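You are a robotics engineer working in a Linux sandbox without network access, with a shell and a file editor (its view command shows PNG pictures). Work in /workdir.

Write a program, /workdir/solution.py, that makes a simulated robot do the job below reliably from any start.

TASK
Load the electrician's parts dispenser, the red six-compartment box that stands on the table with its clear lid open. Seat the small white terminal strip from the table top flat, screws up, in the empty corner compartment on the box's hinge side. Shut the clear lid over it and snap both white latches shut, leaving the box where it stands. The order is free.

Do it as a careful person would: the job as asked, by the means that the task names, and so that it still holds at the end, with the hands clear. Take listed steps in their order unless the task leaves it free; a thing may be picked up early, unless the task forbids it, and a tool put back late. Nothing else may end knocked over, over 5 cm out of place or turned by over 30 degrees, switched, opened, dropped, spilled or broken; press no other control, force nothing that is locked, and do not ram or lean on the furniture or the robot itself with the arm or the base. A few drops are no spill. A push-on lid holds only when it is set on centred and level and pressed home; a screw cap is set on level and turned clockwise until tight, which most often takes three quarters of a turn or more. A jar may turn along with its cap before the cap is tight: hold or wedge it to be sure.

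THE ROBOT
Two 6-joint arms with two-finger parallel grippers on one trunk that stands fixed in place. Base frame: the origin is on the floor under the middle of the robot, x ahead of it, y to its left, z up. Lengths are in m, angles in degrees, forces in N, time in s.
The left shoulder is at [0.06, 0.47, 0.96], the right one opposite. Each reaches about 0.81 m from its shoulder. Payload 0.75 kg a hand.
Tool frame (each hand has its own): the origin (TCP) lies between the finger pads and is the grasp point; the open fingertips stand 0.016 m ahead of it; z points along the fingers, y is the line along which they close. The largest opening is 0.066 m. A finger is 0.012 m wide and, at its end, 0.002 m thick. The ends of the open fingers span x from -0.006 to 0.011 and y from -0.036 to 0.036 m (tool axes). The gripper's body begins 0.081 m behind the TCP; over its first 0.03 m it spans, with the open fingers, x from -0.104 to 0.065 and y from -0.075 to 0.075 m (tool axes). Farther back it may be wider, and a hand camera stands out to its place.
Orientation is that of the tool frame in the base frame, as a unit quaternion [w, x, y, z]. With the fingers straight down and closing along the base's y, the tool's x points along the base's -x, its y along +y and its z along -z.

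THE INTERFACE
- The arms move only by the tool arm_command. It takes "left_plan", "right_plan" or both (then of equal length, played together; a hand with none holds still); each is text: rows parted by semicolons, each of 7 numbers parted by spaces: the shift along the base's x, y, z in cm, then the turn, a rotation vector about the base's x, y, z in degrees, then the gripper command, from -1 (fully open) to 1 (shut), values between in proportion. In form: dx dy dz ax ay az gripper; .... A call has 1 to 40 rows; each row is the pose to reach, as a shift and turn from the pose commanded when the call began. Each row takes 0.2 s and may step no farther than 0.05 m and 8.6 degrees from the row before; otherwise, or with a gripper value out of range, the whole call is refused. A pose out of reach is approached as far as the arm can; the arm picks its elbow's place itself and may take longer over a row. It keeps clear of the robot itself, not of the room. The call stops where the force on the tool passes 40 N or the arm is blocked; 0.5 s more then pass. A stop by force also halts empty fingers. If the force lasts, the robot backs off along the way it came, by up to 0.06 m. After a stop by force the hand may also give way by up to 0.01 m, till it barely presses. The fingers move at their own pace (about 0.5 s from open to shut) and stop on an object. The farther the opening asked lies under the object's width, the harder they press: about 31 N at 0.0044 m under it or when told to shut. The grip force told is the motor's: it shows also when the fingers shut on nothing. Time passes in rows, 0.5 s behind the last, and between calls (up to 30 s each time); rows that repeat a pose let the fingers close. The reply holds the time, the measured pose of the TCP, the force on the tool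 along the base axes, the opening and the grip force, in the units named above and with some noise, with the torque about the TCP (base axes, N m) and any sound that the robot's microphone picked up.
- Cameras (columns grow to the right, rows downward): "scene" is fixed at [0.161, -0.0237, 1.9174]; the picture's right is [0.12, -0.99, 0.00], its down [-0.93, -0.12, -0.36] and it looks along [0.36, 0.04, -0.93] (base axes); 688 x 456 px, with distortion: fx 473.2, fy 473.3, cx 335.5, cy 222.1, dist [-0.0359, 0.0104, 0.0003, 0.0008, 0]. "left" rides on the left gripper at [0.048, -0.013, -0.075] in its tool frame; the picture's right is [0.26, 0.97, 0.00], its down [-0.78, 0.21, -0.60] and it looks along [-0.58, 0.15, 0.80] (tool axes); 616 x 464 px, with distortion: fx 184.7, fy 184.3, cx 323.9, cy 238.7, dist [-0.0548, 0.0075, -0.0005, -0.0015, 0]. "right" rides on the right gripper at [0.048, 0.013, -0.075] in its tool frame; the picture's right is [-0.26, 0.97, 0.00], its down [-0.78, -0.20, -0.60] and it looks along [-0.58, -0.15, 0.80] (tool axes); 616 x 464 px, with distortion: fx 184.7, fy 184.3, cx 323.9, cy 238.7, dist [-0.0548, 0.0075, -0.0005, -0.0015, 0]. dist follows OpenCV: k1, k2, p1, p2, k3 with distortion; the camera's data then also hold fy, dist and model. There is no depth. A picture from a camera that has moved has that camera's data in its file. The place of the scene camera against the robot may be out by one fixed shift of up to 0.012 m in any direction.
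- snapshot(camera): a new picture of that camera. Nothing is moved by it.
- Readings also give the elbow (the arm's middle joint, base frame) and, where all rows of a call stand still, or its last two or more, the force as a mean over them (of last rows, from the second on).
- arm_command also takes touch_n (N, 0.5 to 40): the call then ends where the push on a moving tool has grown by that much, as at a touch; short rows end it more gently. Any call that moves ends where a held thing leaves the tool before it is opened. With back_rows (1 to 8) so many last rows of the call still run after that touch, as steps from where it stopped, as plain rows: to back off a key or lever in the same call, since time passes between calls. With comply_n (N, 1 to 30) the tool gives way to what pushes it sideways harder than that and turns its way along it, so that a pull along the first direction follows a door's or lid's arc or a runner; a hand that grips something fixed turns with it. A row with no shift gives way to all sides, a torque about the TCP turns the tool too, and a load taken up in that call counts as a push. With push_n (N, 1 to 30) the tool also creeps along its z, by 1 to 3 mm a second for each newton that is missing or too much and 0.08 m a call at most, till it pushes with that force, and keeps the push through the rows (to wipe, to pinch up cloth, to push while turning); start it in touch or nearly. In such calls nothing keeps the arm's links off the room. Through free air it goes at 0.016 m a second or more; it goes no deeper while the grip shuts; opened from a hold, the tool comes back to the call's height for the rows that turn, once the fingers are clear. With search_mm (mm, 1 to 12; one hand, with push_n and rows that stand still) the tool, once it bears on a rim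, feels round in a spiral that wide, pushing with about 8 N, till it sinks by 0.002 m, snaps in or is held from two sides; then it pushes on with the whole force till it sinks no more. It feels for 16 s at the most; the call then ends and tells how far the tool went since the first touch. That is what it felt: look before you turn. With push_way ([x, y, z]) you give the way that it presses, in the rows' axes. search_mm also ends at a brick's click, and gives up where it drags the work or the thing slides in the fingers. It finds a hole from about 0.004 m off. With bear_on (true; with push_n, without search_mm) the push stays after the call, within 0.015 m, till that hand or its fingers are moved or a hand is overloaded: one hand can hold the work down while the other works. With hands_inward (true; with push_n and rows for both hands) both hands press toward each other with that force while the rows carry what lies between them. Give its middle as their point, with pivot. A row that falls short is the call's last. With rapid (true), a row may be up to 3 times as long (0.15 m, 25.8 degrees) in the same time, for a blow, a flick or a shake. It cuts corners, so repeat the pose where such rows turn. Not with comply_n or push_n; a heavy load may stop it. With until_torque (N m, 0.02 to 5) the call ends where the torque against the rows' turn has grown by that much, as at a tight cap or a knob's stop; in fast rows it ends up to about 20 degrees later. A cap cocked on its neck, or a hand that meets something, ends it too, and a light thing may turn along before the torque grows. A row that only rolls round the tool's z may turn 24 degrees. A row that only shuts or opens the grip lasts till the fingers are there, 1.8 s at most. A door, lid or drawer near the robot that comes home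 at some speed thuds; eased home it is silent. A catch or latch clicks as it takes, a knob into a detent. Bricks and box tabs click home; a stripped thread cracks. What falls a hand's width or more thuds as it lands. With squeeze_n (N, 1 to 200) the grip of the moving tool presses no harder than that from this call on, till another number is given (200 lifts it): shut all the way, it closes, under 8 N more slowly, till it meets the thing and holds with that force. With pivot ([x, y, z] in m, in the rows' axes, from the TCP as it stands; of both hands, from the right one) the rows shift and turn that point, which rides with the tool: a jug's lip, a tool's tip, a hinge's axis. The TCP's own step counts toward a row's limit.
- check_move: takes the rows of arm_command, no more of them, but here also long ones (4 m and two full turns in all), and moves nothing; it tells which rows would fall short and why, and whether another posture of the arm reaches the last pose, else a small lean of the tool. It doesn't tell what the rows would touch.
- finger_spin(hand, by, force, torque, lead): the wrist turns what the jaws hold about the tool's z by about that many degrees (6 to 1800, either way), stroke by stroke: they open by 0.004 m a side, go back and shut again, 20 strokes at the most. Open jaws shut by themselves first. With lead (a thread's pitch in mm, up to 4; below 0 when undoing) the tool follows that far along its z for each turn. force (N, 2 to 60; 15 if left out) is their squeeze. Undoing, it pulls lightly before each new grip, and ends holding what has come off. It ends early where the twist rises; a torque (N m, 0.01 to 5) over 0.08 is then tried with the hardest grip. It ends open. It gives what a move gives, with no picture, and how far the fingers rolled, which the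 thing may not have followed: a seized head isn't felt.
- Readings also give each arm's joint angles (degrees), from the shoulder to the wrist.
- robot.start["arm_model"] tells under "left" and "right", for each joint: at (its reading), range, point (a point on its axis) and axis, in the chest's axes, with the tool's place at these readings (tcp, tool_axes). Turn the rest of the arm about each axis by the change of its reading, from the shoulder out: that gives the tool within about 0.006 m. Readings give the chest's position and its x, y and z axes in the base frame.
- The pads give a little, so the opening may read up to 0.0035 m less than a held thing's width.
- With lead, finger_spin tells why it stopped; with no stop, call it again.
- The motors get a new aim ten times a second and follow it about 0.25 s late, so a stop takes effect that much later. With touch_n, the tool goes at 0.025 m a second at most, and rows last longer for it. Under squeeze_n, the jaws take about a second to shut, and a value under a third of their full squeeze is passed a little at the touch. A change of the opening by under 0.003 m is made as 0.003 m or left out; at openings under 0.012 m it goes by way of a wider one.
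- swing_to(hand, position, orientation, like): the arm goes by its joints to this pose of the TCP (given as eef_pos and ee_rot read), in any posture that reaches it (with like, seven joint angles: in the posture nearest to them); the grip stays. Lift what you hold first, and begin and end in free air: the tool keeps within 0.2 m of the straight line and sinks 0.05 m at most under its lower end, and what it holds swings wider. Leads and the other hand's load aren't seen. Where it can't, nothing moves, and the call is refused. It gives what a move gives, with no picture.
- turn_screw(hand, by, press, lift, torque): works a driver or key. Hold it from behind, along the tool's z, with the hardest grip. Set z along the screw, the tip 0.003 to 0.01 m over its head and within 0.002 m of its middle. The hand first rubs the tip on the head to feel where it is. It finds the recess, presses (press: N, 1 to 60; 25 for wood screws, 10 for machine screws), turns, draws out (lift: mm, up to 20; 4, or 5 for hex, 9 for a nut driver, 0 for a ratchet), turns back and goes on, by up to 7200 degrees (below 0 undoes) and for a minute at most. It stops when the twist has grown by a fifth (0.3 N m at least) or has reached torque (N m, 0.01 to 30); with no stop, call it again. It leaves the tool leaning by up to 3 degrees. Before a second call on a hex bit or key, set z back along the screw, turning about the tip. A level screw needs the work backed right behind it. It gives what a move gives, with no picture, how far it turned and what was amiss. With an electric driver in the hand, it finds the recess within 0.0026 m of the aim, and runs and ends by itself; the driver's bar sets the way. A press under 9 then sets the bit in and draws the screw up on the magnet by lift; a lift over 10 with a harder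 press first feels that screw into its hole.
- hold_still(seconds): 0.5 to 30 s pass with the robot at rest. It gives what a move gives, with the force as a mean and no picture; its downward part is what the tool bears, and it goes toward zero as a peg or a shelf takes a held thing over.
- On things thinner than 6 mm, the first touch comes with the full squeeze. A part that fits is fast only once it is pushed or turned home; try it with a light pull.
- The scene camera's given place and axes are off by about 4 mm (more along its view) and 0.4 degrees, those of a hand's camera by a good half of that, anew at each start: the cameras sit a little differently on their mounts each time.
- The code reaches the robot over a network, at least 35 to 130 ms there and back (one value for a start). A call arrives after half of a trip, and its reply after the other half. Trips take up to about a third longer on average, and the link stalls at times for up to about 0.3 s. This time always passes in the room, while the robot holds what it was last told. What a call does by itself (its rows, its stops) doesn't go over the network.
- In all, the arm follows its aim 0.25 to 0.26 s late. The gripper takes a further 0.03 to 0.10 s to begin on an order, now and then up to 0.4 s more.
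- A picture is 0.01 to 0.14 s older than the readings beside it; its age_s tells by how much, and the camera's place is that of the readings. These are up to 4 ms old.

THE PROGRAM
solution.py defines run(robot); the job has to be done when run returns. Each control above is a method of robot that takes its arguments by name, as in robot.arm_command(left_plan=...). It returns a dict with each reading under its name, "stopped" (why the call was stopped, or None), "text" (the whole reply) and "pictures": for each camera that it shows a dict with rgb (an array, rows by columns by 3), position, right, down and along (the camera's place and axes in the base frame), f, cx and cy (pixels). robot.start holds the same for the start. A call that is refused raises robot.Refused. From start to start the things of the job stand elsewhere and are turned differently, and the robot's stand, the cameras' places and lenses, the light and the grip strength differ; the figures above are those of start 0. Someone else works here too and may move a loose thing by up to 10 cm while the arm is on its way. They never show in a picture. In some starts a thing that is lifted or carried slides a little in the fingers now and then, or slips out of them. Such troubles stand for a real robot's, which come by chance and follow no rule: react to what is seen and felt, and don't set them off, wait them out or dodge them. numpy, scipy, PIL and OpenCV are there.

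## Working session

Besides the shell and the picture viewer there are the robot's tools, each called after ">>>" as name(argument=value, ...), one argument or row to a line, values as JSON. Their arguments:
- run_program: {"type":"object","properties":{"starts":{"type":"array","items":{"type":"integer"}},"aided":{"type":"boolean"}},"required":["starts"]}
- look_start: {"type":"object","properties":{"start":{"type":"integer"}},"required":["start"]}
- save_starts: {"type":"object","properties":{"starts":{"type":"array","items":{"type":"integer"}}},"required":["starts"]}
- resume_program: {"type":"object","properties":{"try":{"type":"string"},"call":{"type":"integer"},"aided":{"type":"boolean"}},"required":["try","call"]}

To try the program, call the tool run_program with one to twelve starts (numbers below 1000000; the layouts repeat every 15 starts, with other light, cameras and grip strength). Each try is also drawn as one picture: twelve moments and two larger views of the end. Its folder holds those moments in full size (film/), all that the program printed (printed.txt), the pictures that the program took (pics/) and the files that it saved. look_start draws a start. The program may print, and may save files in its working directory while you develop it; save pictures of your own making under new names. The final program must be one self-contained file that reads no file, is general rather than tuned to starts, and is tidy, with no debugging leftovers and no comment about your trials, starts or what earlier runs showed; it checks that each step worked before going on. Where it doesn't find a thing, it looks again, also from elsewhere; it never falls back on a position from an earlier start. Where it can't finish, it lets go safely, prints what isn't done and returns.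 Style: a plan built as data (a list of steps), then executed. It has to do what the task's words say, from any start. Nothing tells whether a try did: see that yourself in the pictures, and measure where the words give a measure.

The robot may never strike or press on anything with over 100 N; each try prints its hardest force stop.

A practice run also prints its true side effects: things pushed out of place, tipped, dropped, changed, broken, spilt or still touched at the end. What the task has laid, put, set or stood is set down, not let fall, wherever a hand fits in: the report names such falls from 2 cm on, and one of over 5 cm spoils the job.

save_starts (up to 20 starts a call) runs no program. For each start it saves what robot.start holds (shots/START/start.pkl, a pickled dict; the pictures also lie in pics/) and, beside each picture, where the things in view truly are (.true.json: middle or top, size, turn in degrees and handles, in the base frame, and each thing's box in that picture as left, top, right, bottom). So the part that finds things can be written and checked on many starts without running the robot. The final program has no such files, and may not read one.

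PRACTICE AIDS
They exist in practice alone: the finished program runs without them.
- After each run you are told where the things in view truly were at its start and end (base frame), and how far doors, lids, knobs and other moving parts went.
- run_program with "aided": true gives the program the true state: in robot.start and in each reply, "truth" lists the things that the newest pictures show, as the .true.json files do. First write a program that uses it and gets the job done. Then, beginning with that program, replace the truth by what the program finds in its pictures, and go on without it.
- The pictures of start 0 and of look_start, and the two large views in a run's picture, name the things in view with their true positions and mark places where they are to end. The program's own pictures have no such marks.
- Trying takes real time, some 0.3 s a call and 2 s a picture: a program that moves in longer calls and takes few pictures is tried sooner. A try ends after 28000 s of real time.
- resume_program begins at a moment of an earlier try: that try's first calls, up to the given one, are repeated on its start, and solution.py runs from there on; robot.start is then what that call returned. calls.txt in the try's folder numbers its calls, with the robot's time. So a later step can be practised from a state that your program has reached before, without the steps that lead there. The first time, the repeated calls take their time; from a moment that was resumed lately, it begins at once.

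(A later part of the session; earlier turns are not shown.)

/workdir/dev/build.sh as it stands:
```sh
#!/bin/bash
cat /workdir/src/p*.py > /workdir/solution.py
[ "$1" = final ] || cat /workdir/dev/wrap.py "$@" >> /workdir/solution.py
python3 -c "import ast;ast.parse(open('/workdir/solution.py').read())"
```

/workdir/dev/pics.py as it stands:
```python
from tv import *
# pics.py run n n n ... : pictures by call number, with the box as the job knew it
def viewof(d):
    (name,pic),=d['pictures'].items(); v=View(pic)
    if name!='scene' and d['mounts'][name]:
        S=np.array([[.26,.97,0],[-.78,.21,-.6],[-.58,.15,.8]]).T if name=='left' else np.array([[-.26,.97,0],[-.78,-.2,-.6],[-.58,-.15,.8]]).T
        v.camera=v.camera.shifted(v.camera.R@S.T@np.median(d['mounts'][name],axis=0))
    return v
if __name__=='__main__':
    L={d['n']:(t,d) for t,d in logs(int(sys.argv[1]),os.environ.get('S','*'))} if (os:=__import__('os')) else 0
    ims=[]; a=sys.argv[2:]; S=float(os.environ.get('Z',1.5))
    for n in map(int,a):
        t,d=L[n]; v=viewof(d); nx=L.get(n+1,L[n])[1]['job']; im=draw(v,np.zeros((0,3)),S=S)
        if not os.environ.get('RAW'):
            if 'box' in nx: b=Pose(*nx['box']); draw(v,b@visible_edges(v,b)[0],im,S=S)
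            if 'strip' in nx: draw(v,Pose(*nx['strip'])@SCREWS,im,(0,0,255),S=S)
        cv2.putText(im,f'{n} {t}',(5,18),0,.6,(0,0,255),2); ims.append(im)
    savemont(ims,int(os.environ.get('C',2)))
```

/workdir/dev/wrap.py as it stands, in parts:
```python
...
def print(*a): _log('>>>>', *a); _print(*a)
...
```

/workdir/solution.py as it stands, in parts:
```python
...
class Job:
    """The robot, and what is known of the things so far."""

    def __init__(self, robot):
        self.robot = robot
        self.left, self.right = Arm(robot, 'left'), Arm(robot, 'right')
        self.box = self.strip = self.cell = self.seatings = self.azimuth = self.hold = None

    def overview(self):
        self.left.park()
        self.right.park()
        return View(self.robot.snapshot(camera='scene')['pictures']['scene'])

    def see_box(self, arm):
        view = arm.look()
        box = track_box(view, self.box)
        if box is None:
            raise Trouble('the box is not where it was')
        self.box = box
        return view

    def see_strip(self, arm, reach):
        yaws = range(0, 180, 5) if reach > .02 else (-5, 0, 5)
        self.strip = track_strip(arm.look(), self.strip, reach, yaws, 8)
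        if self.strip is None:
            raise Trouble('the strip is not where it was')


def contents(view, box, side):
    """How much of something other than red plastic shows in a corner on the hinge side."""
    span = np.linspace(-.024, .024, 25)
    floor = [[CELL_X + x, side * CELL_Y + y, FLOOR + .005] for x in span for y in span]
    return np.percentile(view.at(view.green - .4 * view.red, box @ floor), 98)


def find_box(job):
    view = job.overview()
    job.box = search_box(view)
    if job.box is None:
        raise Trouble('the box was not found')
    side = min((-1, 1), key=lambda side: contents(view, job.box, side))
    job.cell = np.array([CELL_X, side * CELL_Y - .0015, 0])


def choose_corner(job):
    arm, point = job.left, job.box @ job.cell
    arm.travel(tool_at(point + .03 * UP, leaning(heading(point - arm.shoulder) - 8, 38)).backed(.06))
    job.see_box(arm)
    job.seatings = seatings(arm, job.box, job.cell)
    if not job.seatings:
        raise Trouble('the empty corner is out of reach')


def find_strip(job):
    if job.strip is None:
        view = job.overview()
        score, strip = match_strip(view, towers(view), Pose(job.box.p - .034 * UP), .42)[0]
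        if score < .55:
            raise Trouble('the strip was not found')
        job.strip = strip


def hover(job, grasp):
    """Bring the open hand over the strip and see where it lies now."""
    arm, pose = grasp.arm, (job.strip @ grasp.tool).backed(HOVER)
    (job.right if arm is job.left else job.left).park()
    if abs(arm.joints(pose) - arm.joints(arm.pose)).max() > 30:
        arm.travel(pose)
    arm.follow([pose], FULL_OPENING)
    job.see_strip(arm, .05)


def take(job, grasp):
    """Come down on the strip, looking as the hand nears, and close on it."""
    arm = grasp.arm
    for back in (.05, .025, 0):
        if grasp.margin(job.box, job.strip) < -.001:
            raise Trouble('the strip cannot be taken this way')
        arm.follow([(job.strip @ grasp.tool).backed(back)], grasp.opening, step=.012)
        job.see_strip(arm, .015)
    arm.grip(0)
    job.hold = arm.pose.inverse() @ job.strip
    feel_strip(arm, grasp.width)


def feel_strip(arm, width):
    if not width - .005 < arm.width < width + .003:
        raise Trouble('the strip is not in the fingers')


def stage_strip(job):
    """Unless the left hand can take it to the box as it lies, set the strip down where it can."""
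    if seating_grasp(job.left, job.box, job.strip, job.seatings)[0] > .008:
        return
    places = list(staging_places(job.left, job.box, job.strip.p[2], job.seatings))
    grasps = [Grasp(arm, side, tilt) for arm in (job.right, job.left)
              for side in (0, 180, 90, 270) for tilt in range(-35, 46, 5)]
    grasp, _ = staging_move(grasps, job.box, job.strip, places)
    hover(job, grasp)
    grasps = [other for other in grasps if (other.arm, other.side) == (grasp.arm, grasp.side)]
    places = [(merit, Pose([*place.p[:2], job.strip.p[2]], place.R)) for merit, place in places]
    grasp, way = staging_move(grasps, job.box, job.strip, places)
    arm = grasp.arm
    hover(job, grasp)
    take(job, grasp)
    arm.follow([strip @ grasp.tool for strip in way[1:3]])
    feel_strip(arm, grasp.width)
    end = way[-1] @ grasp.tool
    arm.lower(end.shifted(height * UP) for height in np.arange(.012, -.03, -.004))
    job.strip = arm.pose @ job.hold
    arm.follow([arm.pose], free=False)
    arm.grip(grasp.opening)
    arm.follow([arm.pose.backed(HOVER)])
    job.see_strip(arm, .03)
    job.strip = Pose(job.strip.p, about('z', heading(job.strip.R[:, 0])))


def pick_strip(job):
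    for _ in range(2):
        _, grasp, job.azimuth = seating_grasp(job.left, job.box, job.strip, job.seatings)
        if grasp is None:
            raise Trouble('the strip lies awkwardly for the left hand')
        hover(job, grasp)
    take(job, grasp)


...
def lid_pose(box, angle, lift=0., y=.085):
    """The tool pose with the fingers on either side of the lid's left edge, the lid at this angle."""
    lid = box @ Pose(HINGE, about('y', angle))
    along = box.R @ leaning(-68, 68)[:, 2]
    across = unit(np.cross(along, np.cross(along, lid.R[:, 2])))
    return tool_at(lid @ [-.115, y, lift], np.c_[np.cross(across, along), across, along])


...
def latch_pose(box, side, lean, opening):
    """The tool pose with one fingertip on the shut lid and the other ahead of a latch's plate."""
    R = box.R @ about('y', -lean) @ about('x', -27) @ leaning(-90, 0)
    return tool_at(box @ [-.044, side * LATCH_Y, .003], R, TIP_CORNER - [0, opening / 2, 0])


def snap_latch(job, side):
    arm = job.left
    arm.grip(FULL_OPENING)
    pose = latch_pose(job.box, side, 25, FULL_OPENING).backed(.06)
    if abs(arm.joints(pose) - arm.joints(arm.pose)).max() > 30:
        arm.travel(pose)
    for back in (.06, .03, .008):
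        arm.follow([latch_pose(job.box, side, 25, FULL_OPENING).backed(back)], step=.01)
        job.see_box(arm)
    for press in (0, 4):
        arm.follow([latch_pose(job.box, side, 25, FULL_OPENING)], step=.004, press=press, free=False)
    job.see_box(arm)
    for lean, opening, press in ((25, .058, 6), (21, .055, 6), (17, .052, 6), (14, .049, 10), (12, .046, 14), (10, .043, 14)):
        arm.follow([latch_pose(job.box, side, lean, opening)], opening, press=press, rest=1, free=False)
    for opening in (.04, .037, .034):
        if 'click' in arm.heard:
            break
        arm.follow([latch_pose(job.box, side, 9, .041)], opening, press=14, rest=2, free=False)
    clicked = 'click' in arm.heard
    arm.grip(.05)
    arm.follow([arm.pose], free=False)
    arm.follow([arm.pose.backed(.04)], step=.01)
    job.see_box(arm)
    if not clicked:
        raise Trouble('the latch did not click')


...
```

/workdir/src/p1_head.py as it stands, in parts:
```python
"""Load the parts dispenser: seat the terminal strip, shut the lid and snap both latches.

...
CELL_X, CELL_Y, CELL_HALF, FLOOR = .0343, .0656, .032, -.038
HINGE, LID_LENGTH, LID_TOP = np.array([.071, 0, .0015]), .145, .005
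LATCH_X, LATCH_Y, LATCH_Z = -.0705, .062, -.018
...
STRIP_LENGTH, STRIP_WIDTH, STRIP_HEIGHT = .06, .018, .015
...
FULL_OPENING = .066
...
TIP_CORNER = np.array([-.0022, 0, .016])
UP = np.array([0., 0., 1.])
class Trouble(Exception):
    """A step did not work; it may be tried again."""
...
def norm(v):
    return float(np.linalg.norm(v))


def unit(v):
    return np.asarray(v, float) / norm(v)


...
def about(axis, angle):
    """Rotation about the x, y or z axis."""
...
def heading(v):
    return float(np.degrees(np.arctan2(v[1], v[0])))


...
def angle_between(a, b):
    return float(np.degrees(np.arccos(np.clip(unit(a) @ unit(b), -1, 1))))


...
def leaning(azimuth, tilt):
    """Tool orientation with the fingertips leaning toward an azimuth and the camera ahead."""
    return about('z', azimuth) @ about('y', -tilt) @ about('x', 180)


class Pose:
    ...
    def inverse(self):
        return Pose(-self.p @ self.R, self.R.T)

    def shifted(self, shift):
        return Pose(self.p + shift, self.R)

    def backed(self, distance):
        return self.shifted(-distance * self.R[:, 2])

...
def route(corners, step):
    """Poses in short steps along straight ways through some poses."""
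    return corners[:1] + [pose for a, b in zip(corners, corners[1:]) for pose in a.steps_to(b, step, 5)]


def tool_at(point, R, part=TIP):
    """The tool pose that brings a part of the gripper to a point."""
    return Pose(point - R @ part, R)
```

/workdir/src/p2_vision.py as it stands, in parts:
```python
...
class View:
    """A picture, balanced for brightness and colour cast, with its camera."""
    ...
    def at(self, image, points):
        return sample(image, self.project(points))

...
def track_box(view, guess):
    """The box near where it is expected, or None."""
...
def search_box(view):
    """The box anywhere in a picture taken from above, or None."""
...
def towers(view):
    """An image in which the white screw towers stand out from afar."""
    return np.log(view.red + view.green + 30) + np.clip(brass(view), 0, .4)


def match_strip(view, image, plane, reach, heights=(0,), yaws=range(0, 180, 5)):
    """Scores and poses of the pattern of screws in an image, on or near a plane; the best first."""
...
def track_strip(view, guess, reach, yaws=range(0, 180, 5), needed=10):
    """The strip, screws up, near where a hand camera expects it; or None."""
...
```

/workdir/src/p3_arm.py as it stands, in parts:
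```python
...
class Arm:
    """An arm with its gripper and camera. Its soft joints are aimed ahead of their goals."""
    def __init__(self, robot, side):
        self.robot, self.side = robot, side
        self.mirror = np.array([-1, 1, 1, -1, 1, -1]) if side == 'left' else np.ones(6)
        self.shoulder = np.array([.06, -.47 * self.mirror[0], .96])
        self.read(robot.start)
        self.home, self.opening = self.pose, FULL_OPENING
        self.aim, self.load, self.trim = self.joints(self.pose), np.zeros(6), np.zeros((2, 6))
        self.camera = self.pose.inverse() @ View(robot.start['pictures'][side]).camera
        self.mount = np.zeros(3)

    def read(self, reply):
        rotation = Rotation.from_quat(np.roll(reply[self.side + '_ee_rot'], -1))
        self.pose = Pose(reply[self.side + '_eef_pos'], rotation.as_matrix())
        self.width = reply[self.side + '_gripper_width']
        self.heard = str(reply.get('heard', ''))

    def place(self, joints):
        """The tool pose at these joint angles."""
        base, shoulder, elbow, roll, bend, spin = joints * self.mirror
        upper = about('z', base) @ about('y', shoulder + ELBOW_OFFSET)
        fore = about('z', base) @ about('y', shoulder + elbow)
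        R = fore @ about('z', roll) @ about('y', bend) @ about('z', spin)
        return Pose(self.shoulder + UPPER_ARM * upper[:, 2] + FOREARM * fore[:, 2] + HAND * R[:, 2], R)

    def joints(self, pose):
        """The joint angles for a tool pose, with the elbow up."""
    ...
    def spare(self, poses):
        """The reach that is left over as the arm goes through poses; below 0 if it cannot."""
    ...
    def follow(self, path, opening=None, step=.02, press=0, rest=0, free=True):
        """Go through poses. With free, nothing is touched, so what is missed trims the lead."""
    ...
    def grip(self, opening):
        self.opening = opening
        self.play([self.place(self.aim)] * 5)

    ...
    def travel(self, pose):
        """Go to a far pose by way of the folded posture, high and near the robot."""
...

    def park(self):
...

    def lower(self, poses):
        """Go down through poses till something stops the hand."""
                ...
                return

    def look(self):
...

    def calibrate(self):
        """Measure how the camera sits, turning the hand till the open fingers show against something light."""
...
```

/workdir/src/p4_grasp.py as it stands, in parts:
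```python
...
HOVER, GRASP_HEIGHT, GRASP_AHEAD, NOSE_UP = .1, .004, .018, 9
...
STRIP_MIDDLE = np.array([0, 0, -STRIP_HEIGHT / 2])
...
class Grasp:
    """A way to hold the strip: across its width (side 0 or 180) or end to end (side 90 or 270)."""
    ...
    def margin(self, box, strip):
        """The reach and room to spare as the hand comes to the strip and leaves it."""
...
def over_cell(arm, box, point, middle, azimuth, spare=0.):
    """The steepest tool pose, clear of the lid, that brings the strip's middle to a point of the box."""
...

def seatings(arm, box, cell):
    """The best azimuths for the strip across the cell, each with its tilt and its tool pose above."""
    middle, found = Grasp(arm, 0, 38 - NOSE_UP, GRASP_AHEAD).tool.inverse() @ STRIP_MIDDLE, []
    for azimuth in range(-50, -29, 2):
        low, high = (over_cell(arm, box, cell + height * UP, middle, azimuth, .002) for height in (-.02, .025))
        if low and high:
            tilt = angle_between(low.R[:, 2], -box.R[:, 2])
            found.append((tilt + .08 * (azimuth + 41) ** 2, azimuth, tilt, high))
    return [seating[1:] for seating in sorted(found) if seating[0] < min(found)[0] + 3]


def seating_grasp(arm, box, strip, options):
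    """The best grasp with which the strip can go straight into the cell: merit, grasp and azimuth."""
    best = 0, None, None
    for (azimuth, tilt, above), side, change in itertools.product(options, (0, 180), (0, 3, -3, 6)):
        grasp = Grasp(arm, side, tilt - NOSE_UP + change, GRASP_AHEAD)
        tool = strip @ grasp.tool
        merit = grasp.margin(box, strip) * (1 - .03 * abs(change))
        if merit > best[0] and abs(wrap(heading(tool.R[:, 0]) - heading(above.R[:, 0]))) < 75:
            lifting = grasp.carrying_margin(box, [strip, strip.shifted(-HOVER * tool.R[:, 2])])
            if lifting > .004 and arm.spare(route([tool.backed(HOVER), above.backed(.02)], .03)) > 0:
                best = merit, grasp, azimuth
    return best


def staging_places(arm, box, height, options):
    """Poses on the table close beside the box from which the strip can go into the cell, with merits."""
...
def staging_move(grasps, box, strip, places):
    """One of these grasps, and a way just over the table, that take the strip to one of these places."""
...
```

```bash
cd /workdir; tail -22 runs/018_start1/trace.txt | cut -c1-260
```

```text
         miss [-0.7  0.6 -1.2  0.  -0.  -0. ] q [ 47.  48.  50.  12.  62. 140.]
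      track_strip (([-1.2,-1.3,0.7,0.3,-0.2,-0.2]),([12,0]),'inbox',([-122.,-183.7,-44.])) 0.4s
52 pick_strip>take>grip l 75.7 [ 0.4636 -0.0164  0.89  ] w 0.0168 30.4 Fz 0.2    | box [0.586 0.173 0.929] [0.  5.9 0. ] ang 91.9,45.5,45.3 strip [ 0.464 -0.005  0.888] inbox [-117. -178.  -53.] y-80.0 t0
53 seat_strip>follow l 79.5 [0.6198 0.1068 0.9799] w 0.0168 30.8 Fz -5.9    | box [0.651 0.22  0.922] [-0.   0.2 23.1] ang 84.9,46.3,47.1 strip [0.621 0.108 0.949] inbox [-72. -91.  27.] y-33.0 t54
         miss [-1.7 -1.5 -0.9 -0.2  0.2 -0.4] q [ 31.  50.  31.   6.  68. 170.]
      track_box None 0.3s
>>>> Traceback (most recent call last):
  File "solution.py", line 1037, in run
    try: _run(Proxy(robot))
         ~~~~^^^^^^^^^^^^^^
  File "solution.py", line 978, in run
    step(job)
    ~~~~^^^^^
  File "solution.py", line 897, in seat_strip
    look()
    ~~~~^^
  File "solution.py", line 890, in look
    view = job.see_box(arm)
  File "solution.py", line 770, in see_box
    raise Trouble('the box is not where it was')
<run_path>.Trouble: the box is not where it was
```

View /workdir/runs/018_start1/film.png

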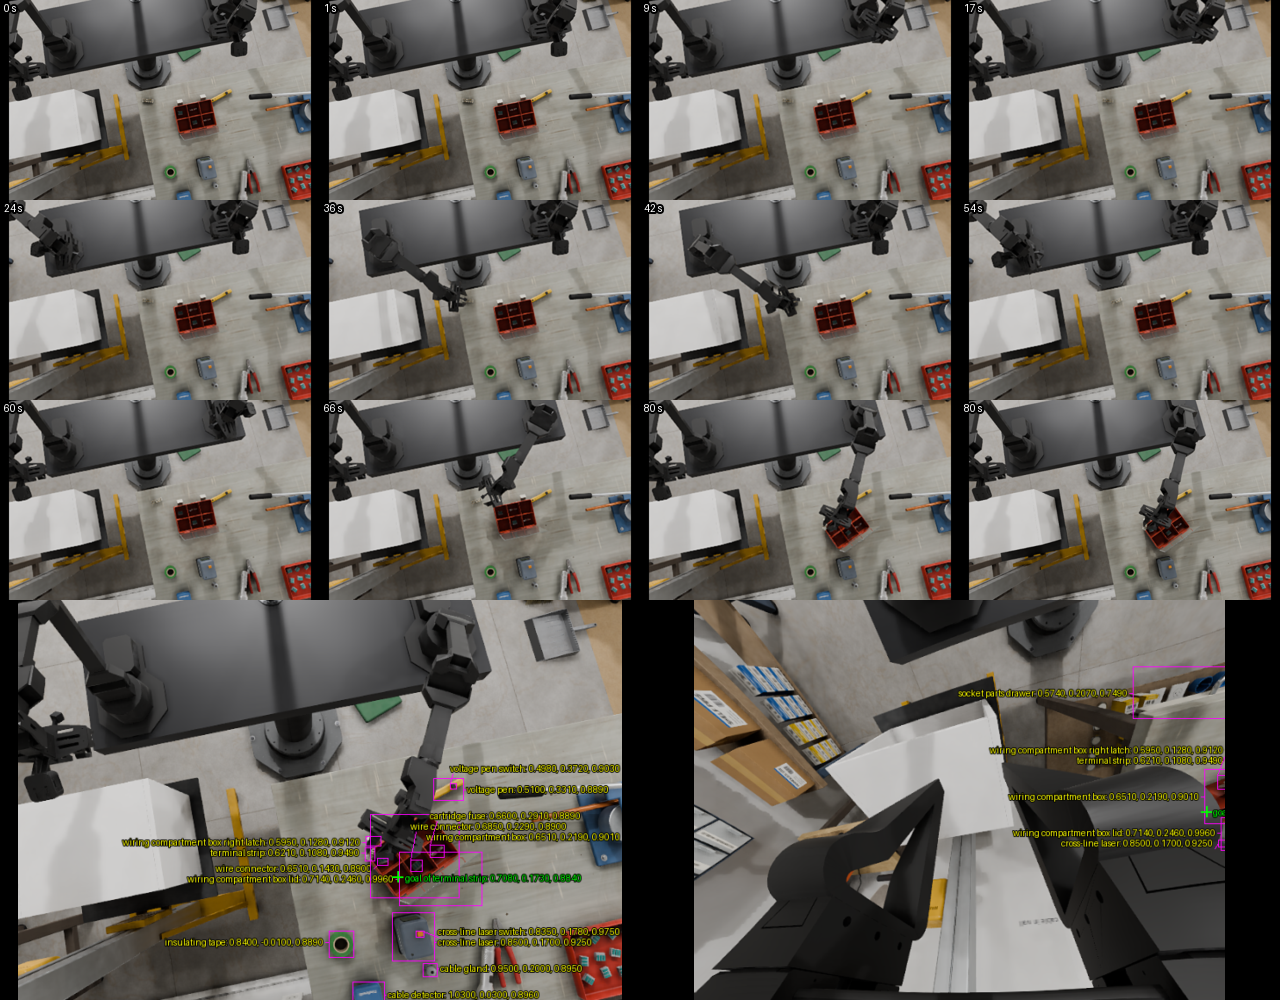

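```bash
cd /workdir/dev; RAW=1 Z=1.3 C=2 python3 pics.py 18 51 54; ls ../runs/018_start1 ../runs/018_start1/film; python3 - <<'E'
import pickle
L=pickle.load(open('/workdir/runs/018_start1/log.pkl','rb'))
for t,d in L[-3:-1]: print(d['text'][:900]); print(d['kw'])
E
```

```text
../runs/018_start1:
calls.txt
film
film.png
log.pkl
pics
printed.txt
solution.py
trace.txt

../runs/018_start1/film:
00_0s.png
01_1s.png
02_9s.png
03_17s.png
04_24s.png
05_36s.png
06_42s.png
07_54s.png
08_60s.png
09_66s.png
10_80s.png
11_80s.png
time_s: 75.7
left_eef_pos: [0.4636, -0.0164, 0.89]
left_ee_rot: [0.112, 0.733, -0.649, 0.167]
left_contact_force: [-15.9, 18.6, 0.2]
left_mean force: [-17.2, 18.09, 0.1]
left_torque: [-0.25, -0.14, 0.01]
left_gripper_width: 0.0168
left_gripper_force: 30.4
left_joint angles: [46.9, 48.6, 0.0, 49.2, 12.3, 62.2, 140.0]
left_elbow: [0.241, 0.2769, 1.114]
right_eef_pos: [0.3013, -0.4701, 1.1591]
right_ee_rot: [-0.003, -0.001, 1.0, 0.0]
right_contact_force: [3.9, -0.9, 2.1]
right_mean force: [4.71, -0.69, 1.65]
right_torque: [0.08, -0.04, 0.04]
right_gripper_width: 0.0399
right_gripper_force: 0.1
right_joint angles: [0.0, -19.0, 0.0, 90.4, 0.0, 109.1, -0.1]
right_elbow: [0.0179, -0.4699, 1.2629]
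left joints allow a turn about the tool's z of: [310.0, -30.0]
chest position: [0.0001, 0.0001, 0.9599]
chest axes: [[1.0, 0.0, 0.0], [0.0, 1.0, 0.0], [0.0, 0.0, 1.0]]
{'left_plan': '0.000 0.000 0.000 0.000 0.000 0.000 1.000;0.000 0.000 0.000 0.000 0.000 0.000 1.000;0.000 0.000 0.000 0.000 0.000 0.000 1.000;0.000 0.000 0.000 0.000 0.000 0.000 1.000'}
time_s: 79.5
left_eef_pos: [0.6198, 0.1068, 0.9799]
left_ee_rot: [0.097, 0.904, -0.333, 0.249]
left_contact_force: [-25.9, 15.8, -5.9]
left_torque: [-0.27, -0.18, 0.0]
left_gripper_width: 0.0168
left_gripper_force: 30.8
left_joint angles: [31.5, 50.4, 0.0, 30.8, 5.4, 68.2, 170.5]
left_elbow: [0.2891, 0.3289, 1.105]
right_eef_pos: [0.3012, -0.47, 1.1592]
right_ee_rot: [-0.003, -0.001, 1.0, 0.0]
right_contact_force: [4.2, -0.7, 1.2]
right_torque: [0.06, -0.06, 0.07]
right_gripper_width: 0.0399
right_gripper_force: 0.1
right_joint angles: [0.0, -19.1, 0.0, 90.4, 0.0, 109.1, -0.1]
right_elbow: [0.0179, -0.4699, 1.2629]
left joints allow a turn about the tool's z of: [340.0, 0.0]
chest position: [0.0001, 0.0001, 0.9599]
chest axes: [[1.0, 0.0, 0.0], [0.0, 1.0, 0.0], [0.0, 0.0, 1.0]]
{'left_plan': '-0.074 0.538 1.940 -0.500 -0.453 0.152 1.000;-0.149 1.077 3.880 -1.000 -0.906 0.305 1.000;-0.409 1.904 5.659 -0.904 -1.122 -0.178 1.000;-0.671 2.727 7.440 -0.878 -1.118 -0.180 1.000;-0.934 3.548 9.221 -0.854 -1.112 -0.182 1.000;-1.198 4.368 11.003 -0.828 -1.107 -0.185 1.000;0.918 4.895 9.095 -0.918 -0.262 4.555 1.000;2.598 5.776 9.097 -1.836 -0.325 8.737 1.000;4.275 6.658 9.099 -2.756 -0.388 12.919 1.000;5.951 7.541 9.101 -3.679 -0.452 17.100 1.000;7.625 8.424 9.103 -4.605 -0.515 21.281 1.000;9.297 9.308 9.106 -5.533 -0.579 25.461 1.000;10.965 10.193 9.108 -6.463 -0.643 29.641 1.000;12.508 11.151 9.029 -7.029 -0.408 33.784 1.000;14.170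 12.036 9.028 -7.957 -0.476 37.975 1.000;15.824 12.926 9.025 -8.887 -0.545 42.166 1.000'}
```

View /tmp/m.png

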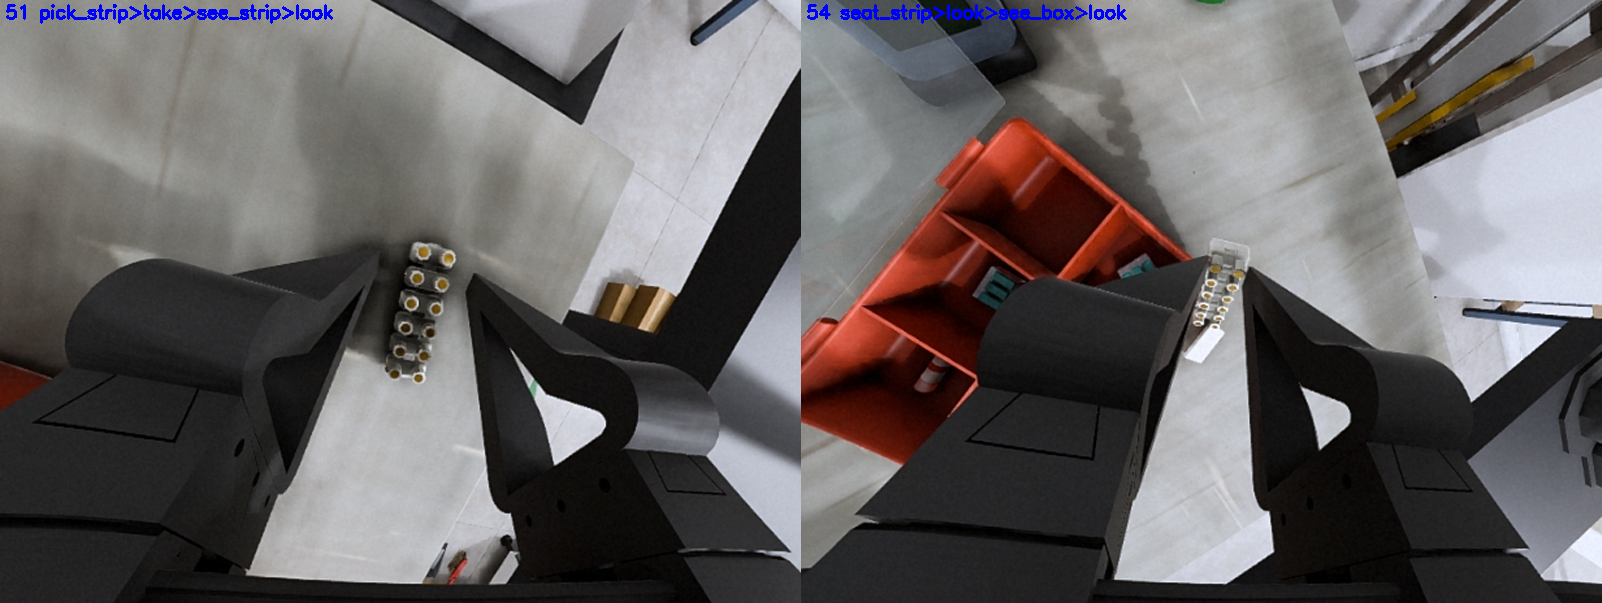

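```bash
cd /workdir; python3 - <<'E'
p='src/p4_grasp.py'; s=open(p).read()
s=s.replace("""def seatings(arm, box, cell):""","""def carrying_way(start, above):
    \"\"\"Tool poses from a grasp to over the cell, so high that even a dangling strip clears the box.\"\"\"
    end = above.backed(.05)
    return [start.backed(.035), start.backed((start.p[2] - end.p[2]) / start.R[2, 2]), end, above]


def seatings(arm, box, cell):""")
s=s.replace("arm.spare(route([tool.backed(HOVER), above.backed(.02)], .03)) > 0","arm.spare(route(carrying_way(tool, above), .03)) > 0")
open(p,'w').write(s)
p='src/p3_arm.py'; s=open(p).read()
s=s.replace("""        self.read(robot.start)
""","""        self.heard = ''
        self.read(robot.start)
""")
s=s.replace("self.heard = str(reply.get('heard', ''))","self.heard += str(reply.get('heard') or '')")
open(p,'w').write(s)
E
cat > src/p5_job.py <<'E'
# ---------------------------------------------------------------- the job

class Job:
    """The robot, and what is known of the things so far."""

    def __init__(self, robot):
        self.robot = robot
        self.left, self.right = Arm(robot, 'left'), Arm(robot, 'right')
        self.box = self.cell = self.strip = None
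        self.seatings = self.azimuth = None
        self.holder = self.hold = None
        self.way_back = []
        self.seated = False

    def overview(self):
        self.left.park()
        self.right.park()
        return View(self.robot.snapshot(camera='scene')['pictures']['scene'])

    def see_box(self, arm):
        view = arm.look()
        box = track_box(view, self.box)
        if box is None:
            raise Trouble('the box is not where it was')
        self.box = box
        return view

    def see_strip(self, arm, reach):
        yaws = range(0, 180, 5) if reach > .02 else (-5, 0, 5)
        self.strip = track_strip(arm.look(), self.strip, reach, yaws, 8)
        if self.strip is None:
            raise Trouble('the strip is not where it was')

    def see_hold(self, view):
        """Check that the left hand still has the strip much as it took it."""
        feel_strip(self.left, STRIP_WIDTH)
        strip = track_strip(view, self.left.pose @ self.hold, .01, (0,), 8)
        if strip is None:
            raise Trouble('the strip has moved in the fingers')
        self.hold = self.left.pose.inverse() @ strip

    def see_seated(self, view):
        """Whether the strip lies flat, screws up, on the floor of its cell."""
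        expected = self.box @ Pose(self.cell + (FLOOR + STRIP_HEIGHT) * UP, about('z', -45))
        strip = track_strip(view, expected, .02, needed=8)
        if strip is None:
            return False
        offset = (strip.p - expected.p) @ self.box.R
        return abs(offset[2]) < .005 and norm(offset) < .025 and angle_between(strip.R[:, 2], self.box.R[:, 2]) < 8


def check_cameras(job):
    job.left.calibrate()
    job.right.calibrate()


def contents(view, box, side):
    """How much of something other than red plastic shows in a corner on the hinge side."""
    span = np.linspace(-.024, .024, 25)
    floor = [[CELL_X + x, side * CELL_Y + y, FLOOR + .005] for x in span for y in span]
    return np.percentile(view.at(view.green - .4 * view.red, box @ floor), 98)


def find_box(job):
    view = job.overview()
    job.box = search_box(view)
    if job.box is None:
        raise Trouble('the box was not found')
    if job.cell is None:
        side = min((-1, 1), key=lambda side: contents(view, job.box, side))
        job.cell = np.array([CELL_X, side * CELL_Y - .0015, 0])


def survey_corner(job):
    arm, point = job.left, job.box @ job.cell
    arm.travel(tool_at(point + .03 * UP, leaning(heading(point - arm.shoulder) - 8, 38)).backed(.06))
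    job.seated = job.see_seated(job.see_box(arm))
    job.seatings = seatings(arm, job.box, job.cell)
    if not job.seatings:
        raise Trouble('the empty corner is out of reach')


def find_strip(job):
    view = job.overview()
    score, job.strip = match_strip(view, towers(view), Pose(job.box.p - .034 * UP), .42)[0]
    if score < .55:
        raise Trouble('the strip was not found')


def hover(job, grasp):
    """Bring the open hand over the strip and see where it lies now."""
    arm, pose = grasp.arm, (job.strip @ grasp.tool).backed(HOVER)
    (job.right if arm is job.left else job.left).park()
    if abs(arm.joints(pose) - arm.joints(arm.pose)).max() > 30:
        arm.travel(pose)
    arm.follow([pose], FULL_OPENING)
    job.see_strip(arm, .05)


def take(job, grasp):
    """Come down on the strip, looking as the hand nears, and close on it."""
    arm = grasp.arm
    for back in (.05, .025, 0):
        if grasp.margin(job.box, job.strip) < -.001:
            raise Trouble('the strip cannot be taken this way')
        arm.follow([(job.strip @ grasp.tool).backed(back)], grasp.opening, step=.012)
        job.see_strip(arm, .015)
    job.holder, job.way_back = arm, [arm.pose]
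    arm.grip(0)
    job.hold = arm.pose.inverse() @ job.strip
    feel_strip(arm, grasp.width)


def feel_strip(arm, width):
    if not width - .005 < arm.width < width + .003:
        raise Trouble('the strip is not in the fingers')


def set_down(job, pose):
    """Lower the holding hand till the strip rests on the table, at about this tool pose, and let go."""
    arm = job.holder
    arm.lower(pose.shifted(height * UP) for height in np.arange(.012, -.03, -.004))
    job.strip = arm.pose @ job.hold
    release(job, .022)
    arm.follow([arm.pose.backed(HOVER)])


def release(job, play):
    arm, job.holder = job.holder, None
    arm.follow([arm.pose], free=False)
    arm.grip(min(arm.width + play, FULL_OPENING))


def stage_strip(job):
    """Unless the left hand can take it to the box as it lies, set the strip down where it can."""
    if seating_grasp(job.left, job.box, job.strip, job.seatings)[0] > .008:
        return
    places = list(staging_places(job.left, job.box, job.strip.p[2], job.seatings))
    grasps = [Grasp(arm, side, tilt) for arm in (job.right, job.left)
              for side in (0, 180, 90, 270) for tilt in range(-35, 46, 5)]
    grasp, _ = staging_move(grasps, job.box, job.strip, places)
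    hover(job, grasp)
    grasps = [other for other in grasps if (other.arm, other.side) == (grasp.arm, grasp.side)]
    places = [(merit, Pose([*place.p[:2], job.strip.p[2]], place.R)) for merit, place in places]
    grasp, way = staging_move(grasps, job.box, job.strip, places)
    arm = grasp.arm
    hover(job, grasp)
    take(job, grasp)
    arm.follow([strip @ grasp.tool for strip in way[1:3]])
    feel_strip(arm, grasp.width)
    set_down(job, way[-1] @ grasp.tool)
    job.see_strip(arm, .03)
    job.strip = Pose(job.strip.p, about('z', heading(job.strip.R[:, 0])))


def pick_strip(job):
    for _ in range(2):
        _, grasp, job.azimuth = seating_grasp(job.left, job.box, job.strip, job.seatings)
        if grasp is None:
            raise Trouble('the strip lies awkwardly for the left hand')
        hover(job, grasp)
    take(job, grasp)


def cell_pose(job, height):
    """The left tool's pose that holds the strip at a height over the rim of its cell."""
    pose = over_cell(job.left, job.box, job.cell + height * UP, job.hold @ STRIP_MIDDLE, job.azimuth)
    if pose is None:
        raise Trouble('the empty corner is out of reach')
    return pose


def carry_strip(job):
    arm = job.left
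    for pose in carrying_way(arm.pose, cell_pose(job, .025))[:-1]:
        arm.follow([pose])
        job.way_back.append(pose)
        job.see_hold(arm.look())


def seat_strip(job):
    arm = job.left
    job.see_box(arm)
    for height in (.025, .018, .012):
        arm.follow([cell_pose(job, height)], step=.008)
        job.way_back.append(arm.pose)
        job.see_hold(job.see_box(arm))
    for heights in (np.arange(.004, -.01, -.004), np.arange(-.012, -.04, -.004)):
        arm.lower(cell_pose(job, height) for height in heights)
        job.see_hold(job.see_box(arm))
        if (job.box.inverse() @ arm.pose @ job.hold @ STRIP_MIDDLE)[2] > max(heights[-1] + .008, -.017):
            raise Trouble('the strip did not go down into the corner')
    release(job, .008)
    arm.look()
    arm.follow([arm.pose.backed(.07)], step=.01)
    job.seated = job.see_seated(job.see_box(arm))
    if not job.seated:
        raise Trouble('the strip does not lie flat in the corner')


def lid_pose(box, angle, lift=0., y=.085):
    """The tool pose with the fingers on either side of the lid's left edge, the lid at this angle."""
    lid = box @ Pose(HINGE, about('y', angle))
    along = box.R @ leaning(-68, 68)[:, 2]
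    across = unit(np.cross(along, np.cross(along, lid.R[:, 2])))
    return tool_at(lid @ [-.115, y, lift], np.c_[np.cross(across, along), across, along])


def shut_lid(job):
    arm = job.left
    arm.grip(.044)
    arm.travel(lid_pose(job.box, 92).backed(.07))
    for back in (.06, .035):
        job.see_box(arm)
        arm.follow([lid_pose(job.box, 92).backed(back)])
    job.see_box(arm)
    arm.follow([lid_pose(job.box, 92)], step=.01)
    arm.follow([lid_pose(job.box, angle) for angle in (88, 84, 80)], .024, step=.01, free=False)
    for start, end in ((75, 55), (50, 35), (30, 5)):
        job.box = track_box(arm.look(), job.box) or job.box
        arm.follow([lid_pose(job.box, angle, .0135) for angle in np.linspace(start, end, 6)], step=.01, free=False)
    arm.look()
    arm.follow([lid_pose(job.box, 5, .0135, .125)], step=.005, free=False)
    arm.look()
    arm.follow([arm.pose.shifted([-.03, .02, .08])])
    arm.look()


def latch_pose(box, side, lean, opening):
    """The tool pose with one fingertip on the shut lid and the other ahead of a latch's plate."""
    R = box.R @ about('y', -lean) @ about('x', -27) @ leaning(-90, 0)
    return tool_at(box @ [-.044, side * LATCH_Y, .003], R, TIP_CORNER - [0, opening / 2, 0])


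def snap_latch(job, side):
    arm = job.left
    arm.grip(FULL_OPENING)
    pose = latch_pose(job.box, side, 25, FULL_OPENING).backed(.06)
    if abs(arm.joints(pose) - arm.joints(arm.pose)).max() > 30:
        arm.travel(pose)
    for back in (.06, .03, .008):
        arm.follow([latch_pose(job.box, side, 25, FULL_OPENING).backed(back)], step=.01)
        job.see_box(arm)
    for press in (0, 4):
        arm.follow([latch_pose(job.box, side, 25, FULL_OPENING)], step=.004, press=press, free=False)
    job.see_box(arm)
    arm.heard = ''
    for lean, opening, press in ((25, .058, 6), (21, .055, 6), (17, .052, 6), (14, .049, 10), (12, .046, 14), (10, .043, 14)):
        arm.follow([latch_pose(job.box, side, lean, opening)], opening, press=press, rest=1, free=False)
    for opening in (.04, .037, .034):
        if 'click' in arm.heard:
            break
        arm.follow([latch_pose(job.box, side, 9, .041)], opening, press=14, rest=2, free=False)
    arm.look()
    arm.grip(.05)
    arm.follow([arm.pose], free=False)
    arm.follow([arm.pose.backed(.04)], step=.01)
    job.see_box(arm)
    if 'click' not in arm.heard:
        raise Trouble('the latch did not click')


def put_back(job):
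    """Lay the strip where it was taken from, on an arc that flattens it if it dangles."""
    arm, origin = job.holder, job.way_back[0]
    ahead = unit(np.cross(UP, origin.R[:, 1])) * np.sign(np.cross(UP, origin.R[:, 1]) @ origin.R[:, 2])
    arc = [origin.shifted(.056 * ((np.cos(angle) - 1) * ahead + np.sin(angle) * UP))
           for angle in np.radians(np.arange(75, 14, -15))]
    if len(job.way_back) > 1:
        arm.follow(job.way_back[:1:-1] + arc[:1])
        arm.follow(arc, step=.008, free=False)
    set_down(job, origin)


def withdraw(job):
    """Put down what is held, and take both hands away."""
    if job.holder and job.holder.width > .008:
        put_back(job)
    job.holder = None
    for arm in (job.left, job.right):
        if job.box and arm.pose.p[2] < job.box.p[2] + .06:
            arm.follow([arm.pose.backed(.07)], step=.01)
        arm.park()


Step = namedtuple('Step', 'goal action again_from tries')

PLAN = [
    Step('check the hand cameras', check_cameras, None, 2),
    Step('find the box', find_box, None, 3),
    Step('look into the empty corner', survey_corner, 'find the box', 3),
    Step('find the strip', find_strip, 'find the box', 2),
    Step('lay the strip ready', stage_strip, 'find the box', 3),
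    Step('pick up the strip', pick_strip, 'find the box', 3),
    Step('carry the strip', carry_strip, 'find the box', 3),
    Step('seat the strip', seat_strip, 'find the box', 3),
    Step('shut the lid', shut_lid, None, 1),
    Step('snap the right latch', lambda job: snap_latch(job, -1), None, 2),
    Step('snap the left latch', lambda job: snap_latch(job, 1), None, 2),
    Step('take the hands away', Job.overview, None, 2),
]


def run(robot):
    job, goals = Job(robot), [step.goal for step in PLAN]
    index, failures = 0, dict.fromkeys(goals, 0)
    while index < len(PLAN):
        step = PLAN[index]
        try:
            if not (job.seated and 'strip' in step.goal):
                step.action(job)
            index += 1
        except (Trouble, robot.Refused) as trouble:
            print(f'Could not {step.goal}: {trouble}.')
            withdraw(job)
            failures[step.goal] += 1
            if failures[step.goal] == step.tries:
                print('Not done:', ', '.join(goals[index:]) + '.')
                return
            index = goals.index(step.again_from or step.goal)
E
dev/build.sh
```

```text
(no output)
```

>>> run_program(
  starts=[1,2],
  aided=true,
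)

```text
start 1: the program ran to its end; ended at 231 s after 190 calls; force stops 0; side effects: none; picture: runs/019_start1/film.png
truly, at the start (base frame, m): terminal strip middle [0.451, -0.051, 0.887], turned -106.0 degrees; empty corner of the wiring compartment box top [0.616, 0.109, 0.888], turned -90.0 degrees; wiring compartment box lid middle [0.67, 0.174, 0.995], turned to 91.9 degrees (shut 0.0, open 92.0); wiring compartment box left latch middle [0.498, 0.235, 0.928], turned to 45.5 degrees (shut 0.0, open 80.0); wiring compartment box right latch middle [0.499, 0.111, 0.928], turned to 45.3 degrees (shut 0.0, open 80.0); voltage pen switch middle [0.498, 0.372, 0.903], slid to 0.0 (shut 0.0, open 0.01); voltage pen middle [0.51, 0.331, 0.889], turned -74.0 degrees; cartridge fuse middle [0.548, 0.176, 0.899], turned -87.0 degrees; wiring compartment box middle [0.583, 0.174, 0.908], turned -90.0 degrees; wire connector middle [0.553, 0.105, 0.9], turned -97.0 degrees; cartridge fuse middle [0.617, 0.236, 0.892], turned -88.0 degrees
truly, at the end (base frame, m): terminal strip middle [0.645, 0.075, 0.891], turned -39.0 degrees; empty corner of the wiring compartment box top [0.646, 0.078, 0.884], turned -88.0 degrees; wiring compartment box lid middle [0.609, 0.142, 0.925], turned to -0.0 degrees (shut 0.0, open 92.0); wiring compartment box left latch middle [0.533, 0.202, 0.922], turned to 0.0 degrees (shut 0.0, open 80.0); wiring compartment box right latch middle [0.536, 0.078, 0.922], turned to 0.0 degrees (shut 0.0, open 80.0); voltage pen switch middle [0.498, 0.369, 0.903], slid to 0.0 (shut 0.0, open 0.01); voltage pen middle [0.51, 0.328, 0.889], turned -74.0 degrees
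truly, parts that move: wiring compartment box lid turns from 0 (shut) to 92 (open) degrees: 91.9 at the start, -0 to 92 on the way, -0 at the end; wiring compartment box left latch turns from 0 (shut) to 80 (open) degrees: 45.5 at the start, -0 to 45.7 on the way, 0 at the end; wiring compartment box right latch turns from 0 (shut) to 80 (open) degrees: 45.3 at the start, -0 to 45.4 on the way, 0 at the end; voltage pen switch slides from 0 (shut) to 10 (open) mm: 0 at the start, 0 to 0 on the way, 0 at the end; cross-line laser switch slides from 0 (shut) to 24 (open) mm: 0 at the start, 0 to 0 on the way, 0 at the end; socket parts drawer slides from 0 (shut) to 372 (open) mm: 0 at the start, 0 to 0 on the way, 0 at the end; pipe bender lever turns from 0 (shut) to 100 (open) degrees: 0 at the start, 0 to 0 on the way, 0 at the end; last length of the pipe in the bender turns from 0 (shut) to 30 (open) degrees: 0 at the start, 0 to 0 on the way, 0 at the end
Could not snap the left latch: the latch did not click.

start 2: the program ran to its end; ended at 100 s after 57 calls; force stops 0; side effects: none; picture: runs/019_start2/film.png
truly, at the start (base frame, m): terminal strip middle [0.457, -0.187, 0.887], turned -127.0 degrees; empty corner of the wiring compartment box top [0.566, 0.009, 0.888], turned -90.0 degrees; wiring compartment box lid middle [0.62, 0.074, 0.995], turned to 91.9 degrees (shut 0.0, open 92.0); wiring compartment box left latch middle [0.448, 0.135, 0.928], turned to 45.5 degrees (shut 0.0, open 80.0); wiring compartment box right latch middle [0.449, 0.011, 0.928], turned to 45.3 degrees (shut 0.0, open 80.0); voltage pen switch middle [0.448, 0.272, 0.903], slid to 0.0 (shut 0.0, open 0.01); voltage pen middle [0.46,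 0.231, 0.889], turned -74.0 degrees; cartridge fuse middle [0.498, 0.076, 0.899], turned -87.0 degrees; wiring compartment box middle [0.533, 0.074, 0.908], turned -90.0 degrees; wire connector middle [0.503, 0.005, 0.9], turned -97.0 degrees; cartridge fuse middle [0.567, 0.136, 0.892], turned -88.0 degrees; wire connector middle [0.567, 0.07, 0.893], turned -86.0 degrees
truly, at the end (base frame, m): terminal strip middle [0.457, -0.187, 0.887], turned -127.0 degrees; empty corner of the wiring compartment box top [0.566, 0.009, 0.888], turned -90.0 degrees; wiring compartment box lid middle [0.62, 0.074, 0.995], turned to 91.9 degrees (shut 0.0, open 92.0); wiring compartment box left latch middle [0.448, 0.135, 0.928], turned to 45.5 degrees (shut 0.0, open 80.0); wiring compartment box right latch middle [0.449, 0.011, 0.928], turned to 45.3 degrees (shut 0.0, open 80.0); voltage pen switch middle [0.448, 0.272, 0.903], slid to 0.0 (shut 0.0, open 0.01); voltage pen middle [0.46, 0.231, 0.889], turned -74.0 degrees; cartridge fuse middle [0.498, 0.076, 0.899], turned -87.0 degrees; wiring compartment box middle [0.533, 0.074, 0.908], turned -90.0 degrees; wire connector middle [0.503, 0.005, 0.9], turned -97.0 degrees; cartridge fuse middle [0.567, 0.136, 0.892], turned -88.0 degrees; wire connector middle [0.567, 0.07, 0.893], turned -86.0 degrees
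truly, parts that move: wiring compartment box lid turns from 0 (shut) to 92 (open) degrees: 91.9 at the start, 91.9 to 91.9 on the way, 91.9 at the end; wiring compartment box left latch turns from 0 (shut) to 80 (open) degrees: 45.5 at the start, 45.5 to 45.5 on the way, 45.5 at the end; wiring compartment box right latch turns from 0 (shut) to 80 (open) degrees: 45.3 at the start, 45.3 to 45.3 on the way, 45.3 at the end; voltage pen switch slides from 0 (shut) to 10 (open) mm: 0 at the start, 0 to 0 on the way, 0 at the end; pipe bender lever turns from 0 (shut) to 100 (open) degrees: 0 at the start, 0 to 0 on the way, 0 at the end; cross-line laser switch slides from 0 (shut) to 24 (open) mm: 0 at the start, 0 to 0 on the way, 0 at the end; socket parts drawer slides from 0 (shut) to 372 (open) mm: 0 at the start, 0 to 0 on the way, 0 at the end; cable detector switch slides from 0 (shut) to 12 (open) mm: 0 at the start, 0 to 0 on the way, 0 at the end
Could not lay the strip ready: the strip is not where it was.
Could not lay the strip ready: the strip is not where it was.
Could not lay the strip ready: the strip is not where it was.
Not done: lay the strip ready, pick up the strip, carry the strip, seat the strip, shut the lid, snap the right latch, snap the left latch, take the hands away.
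```

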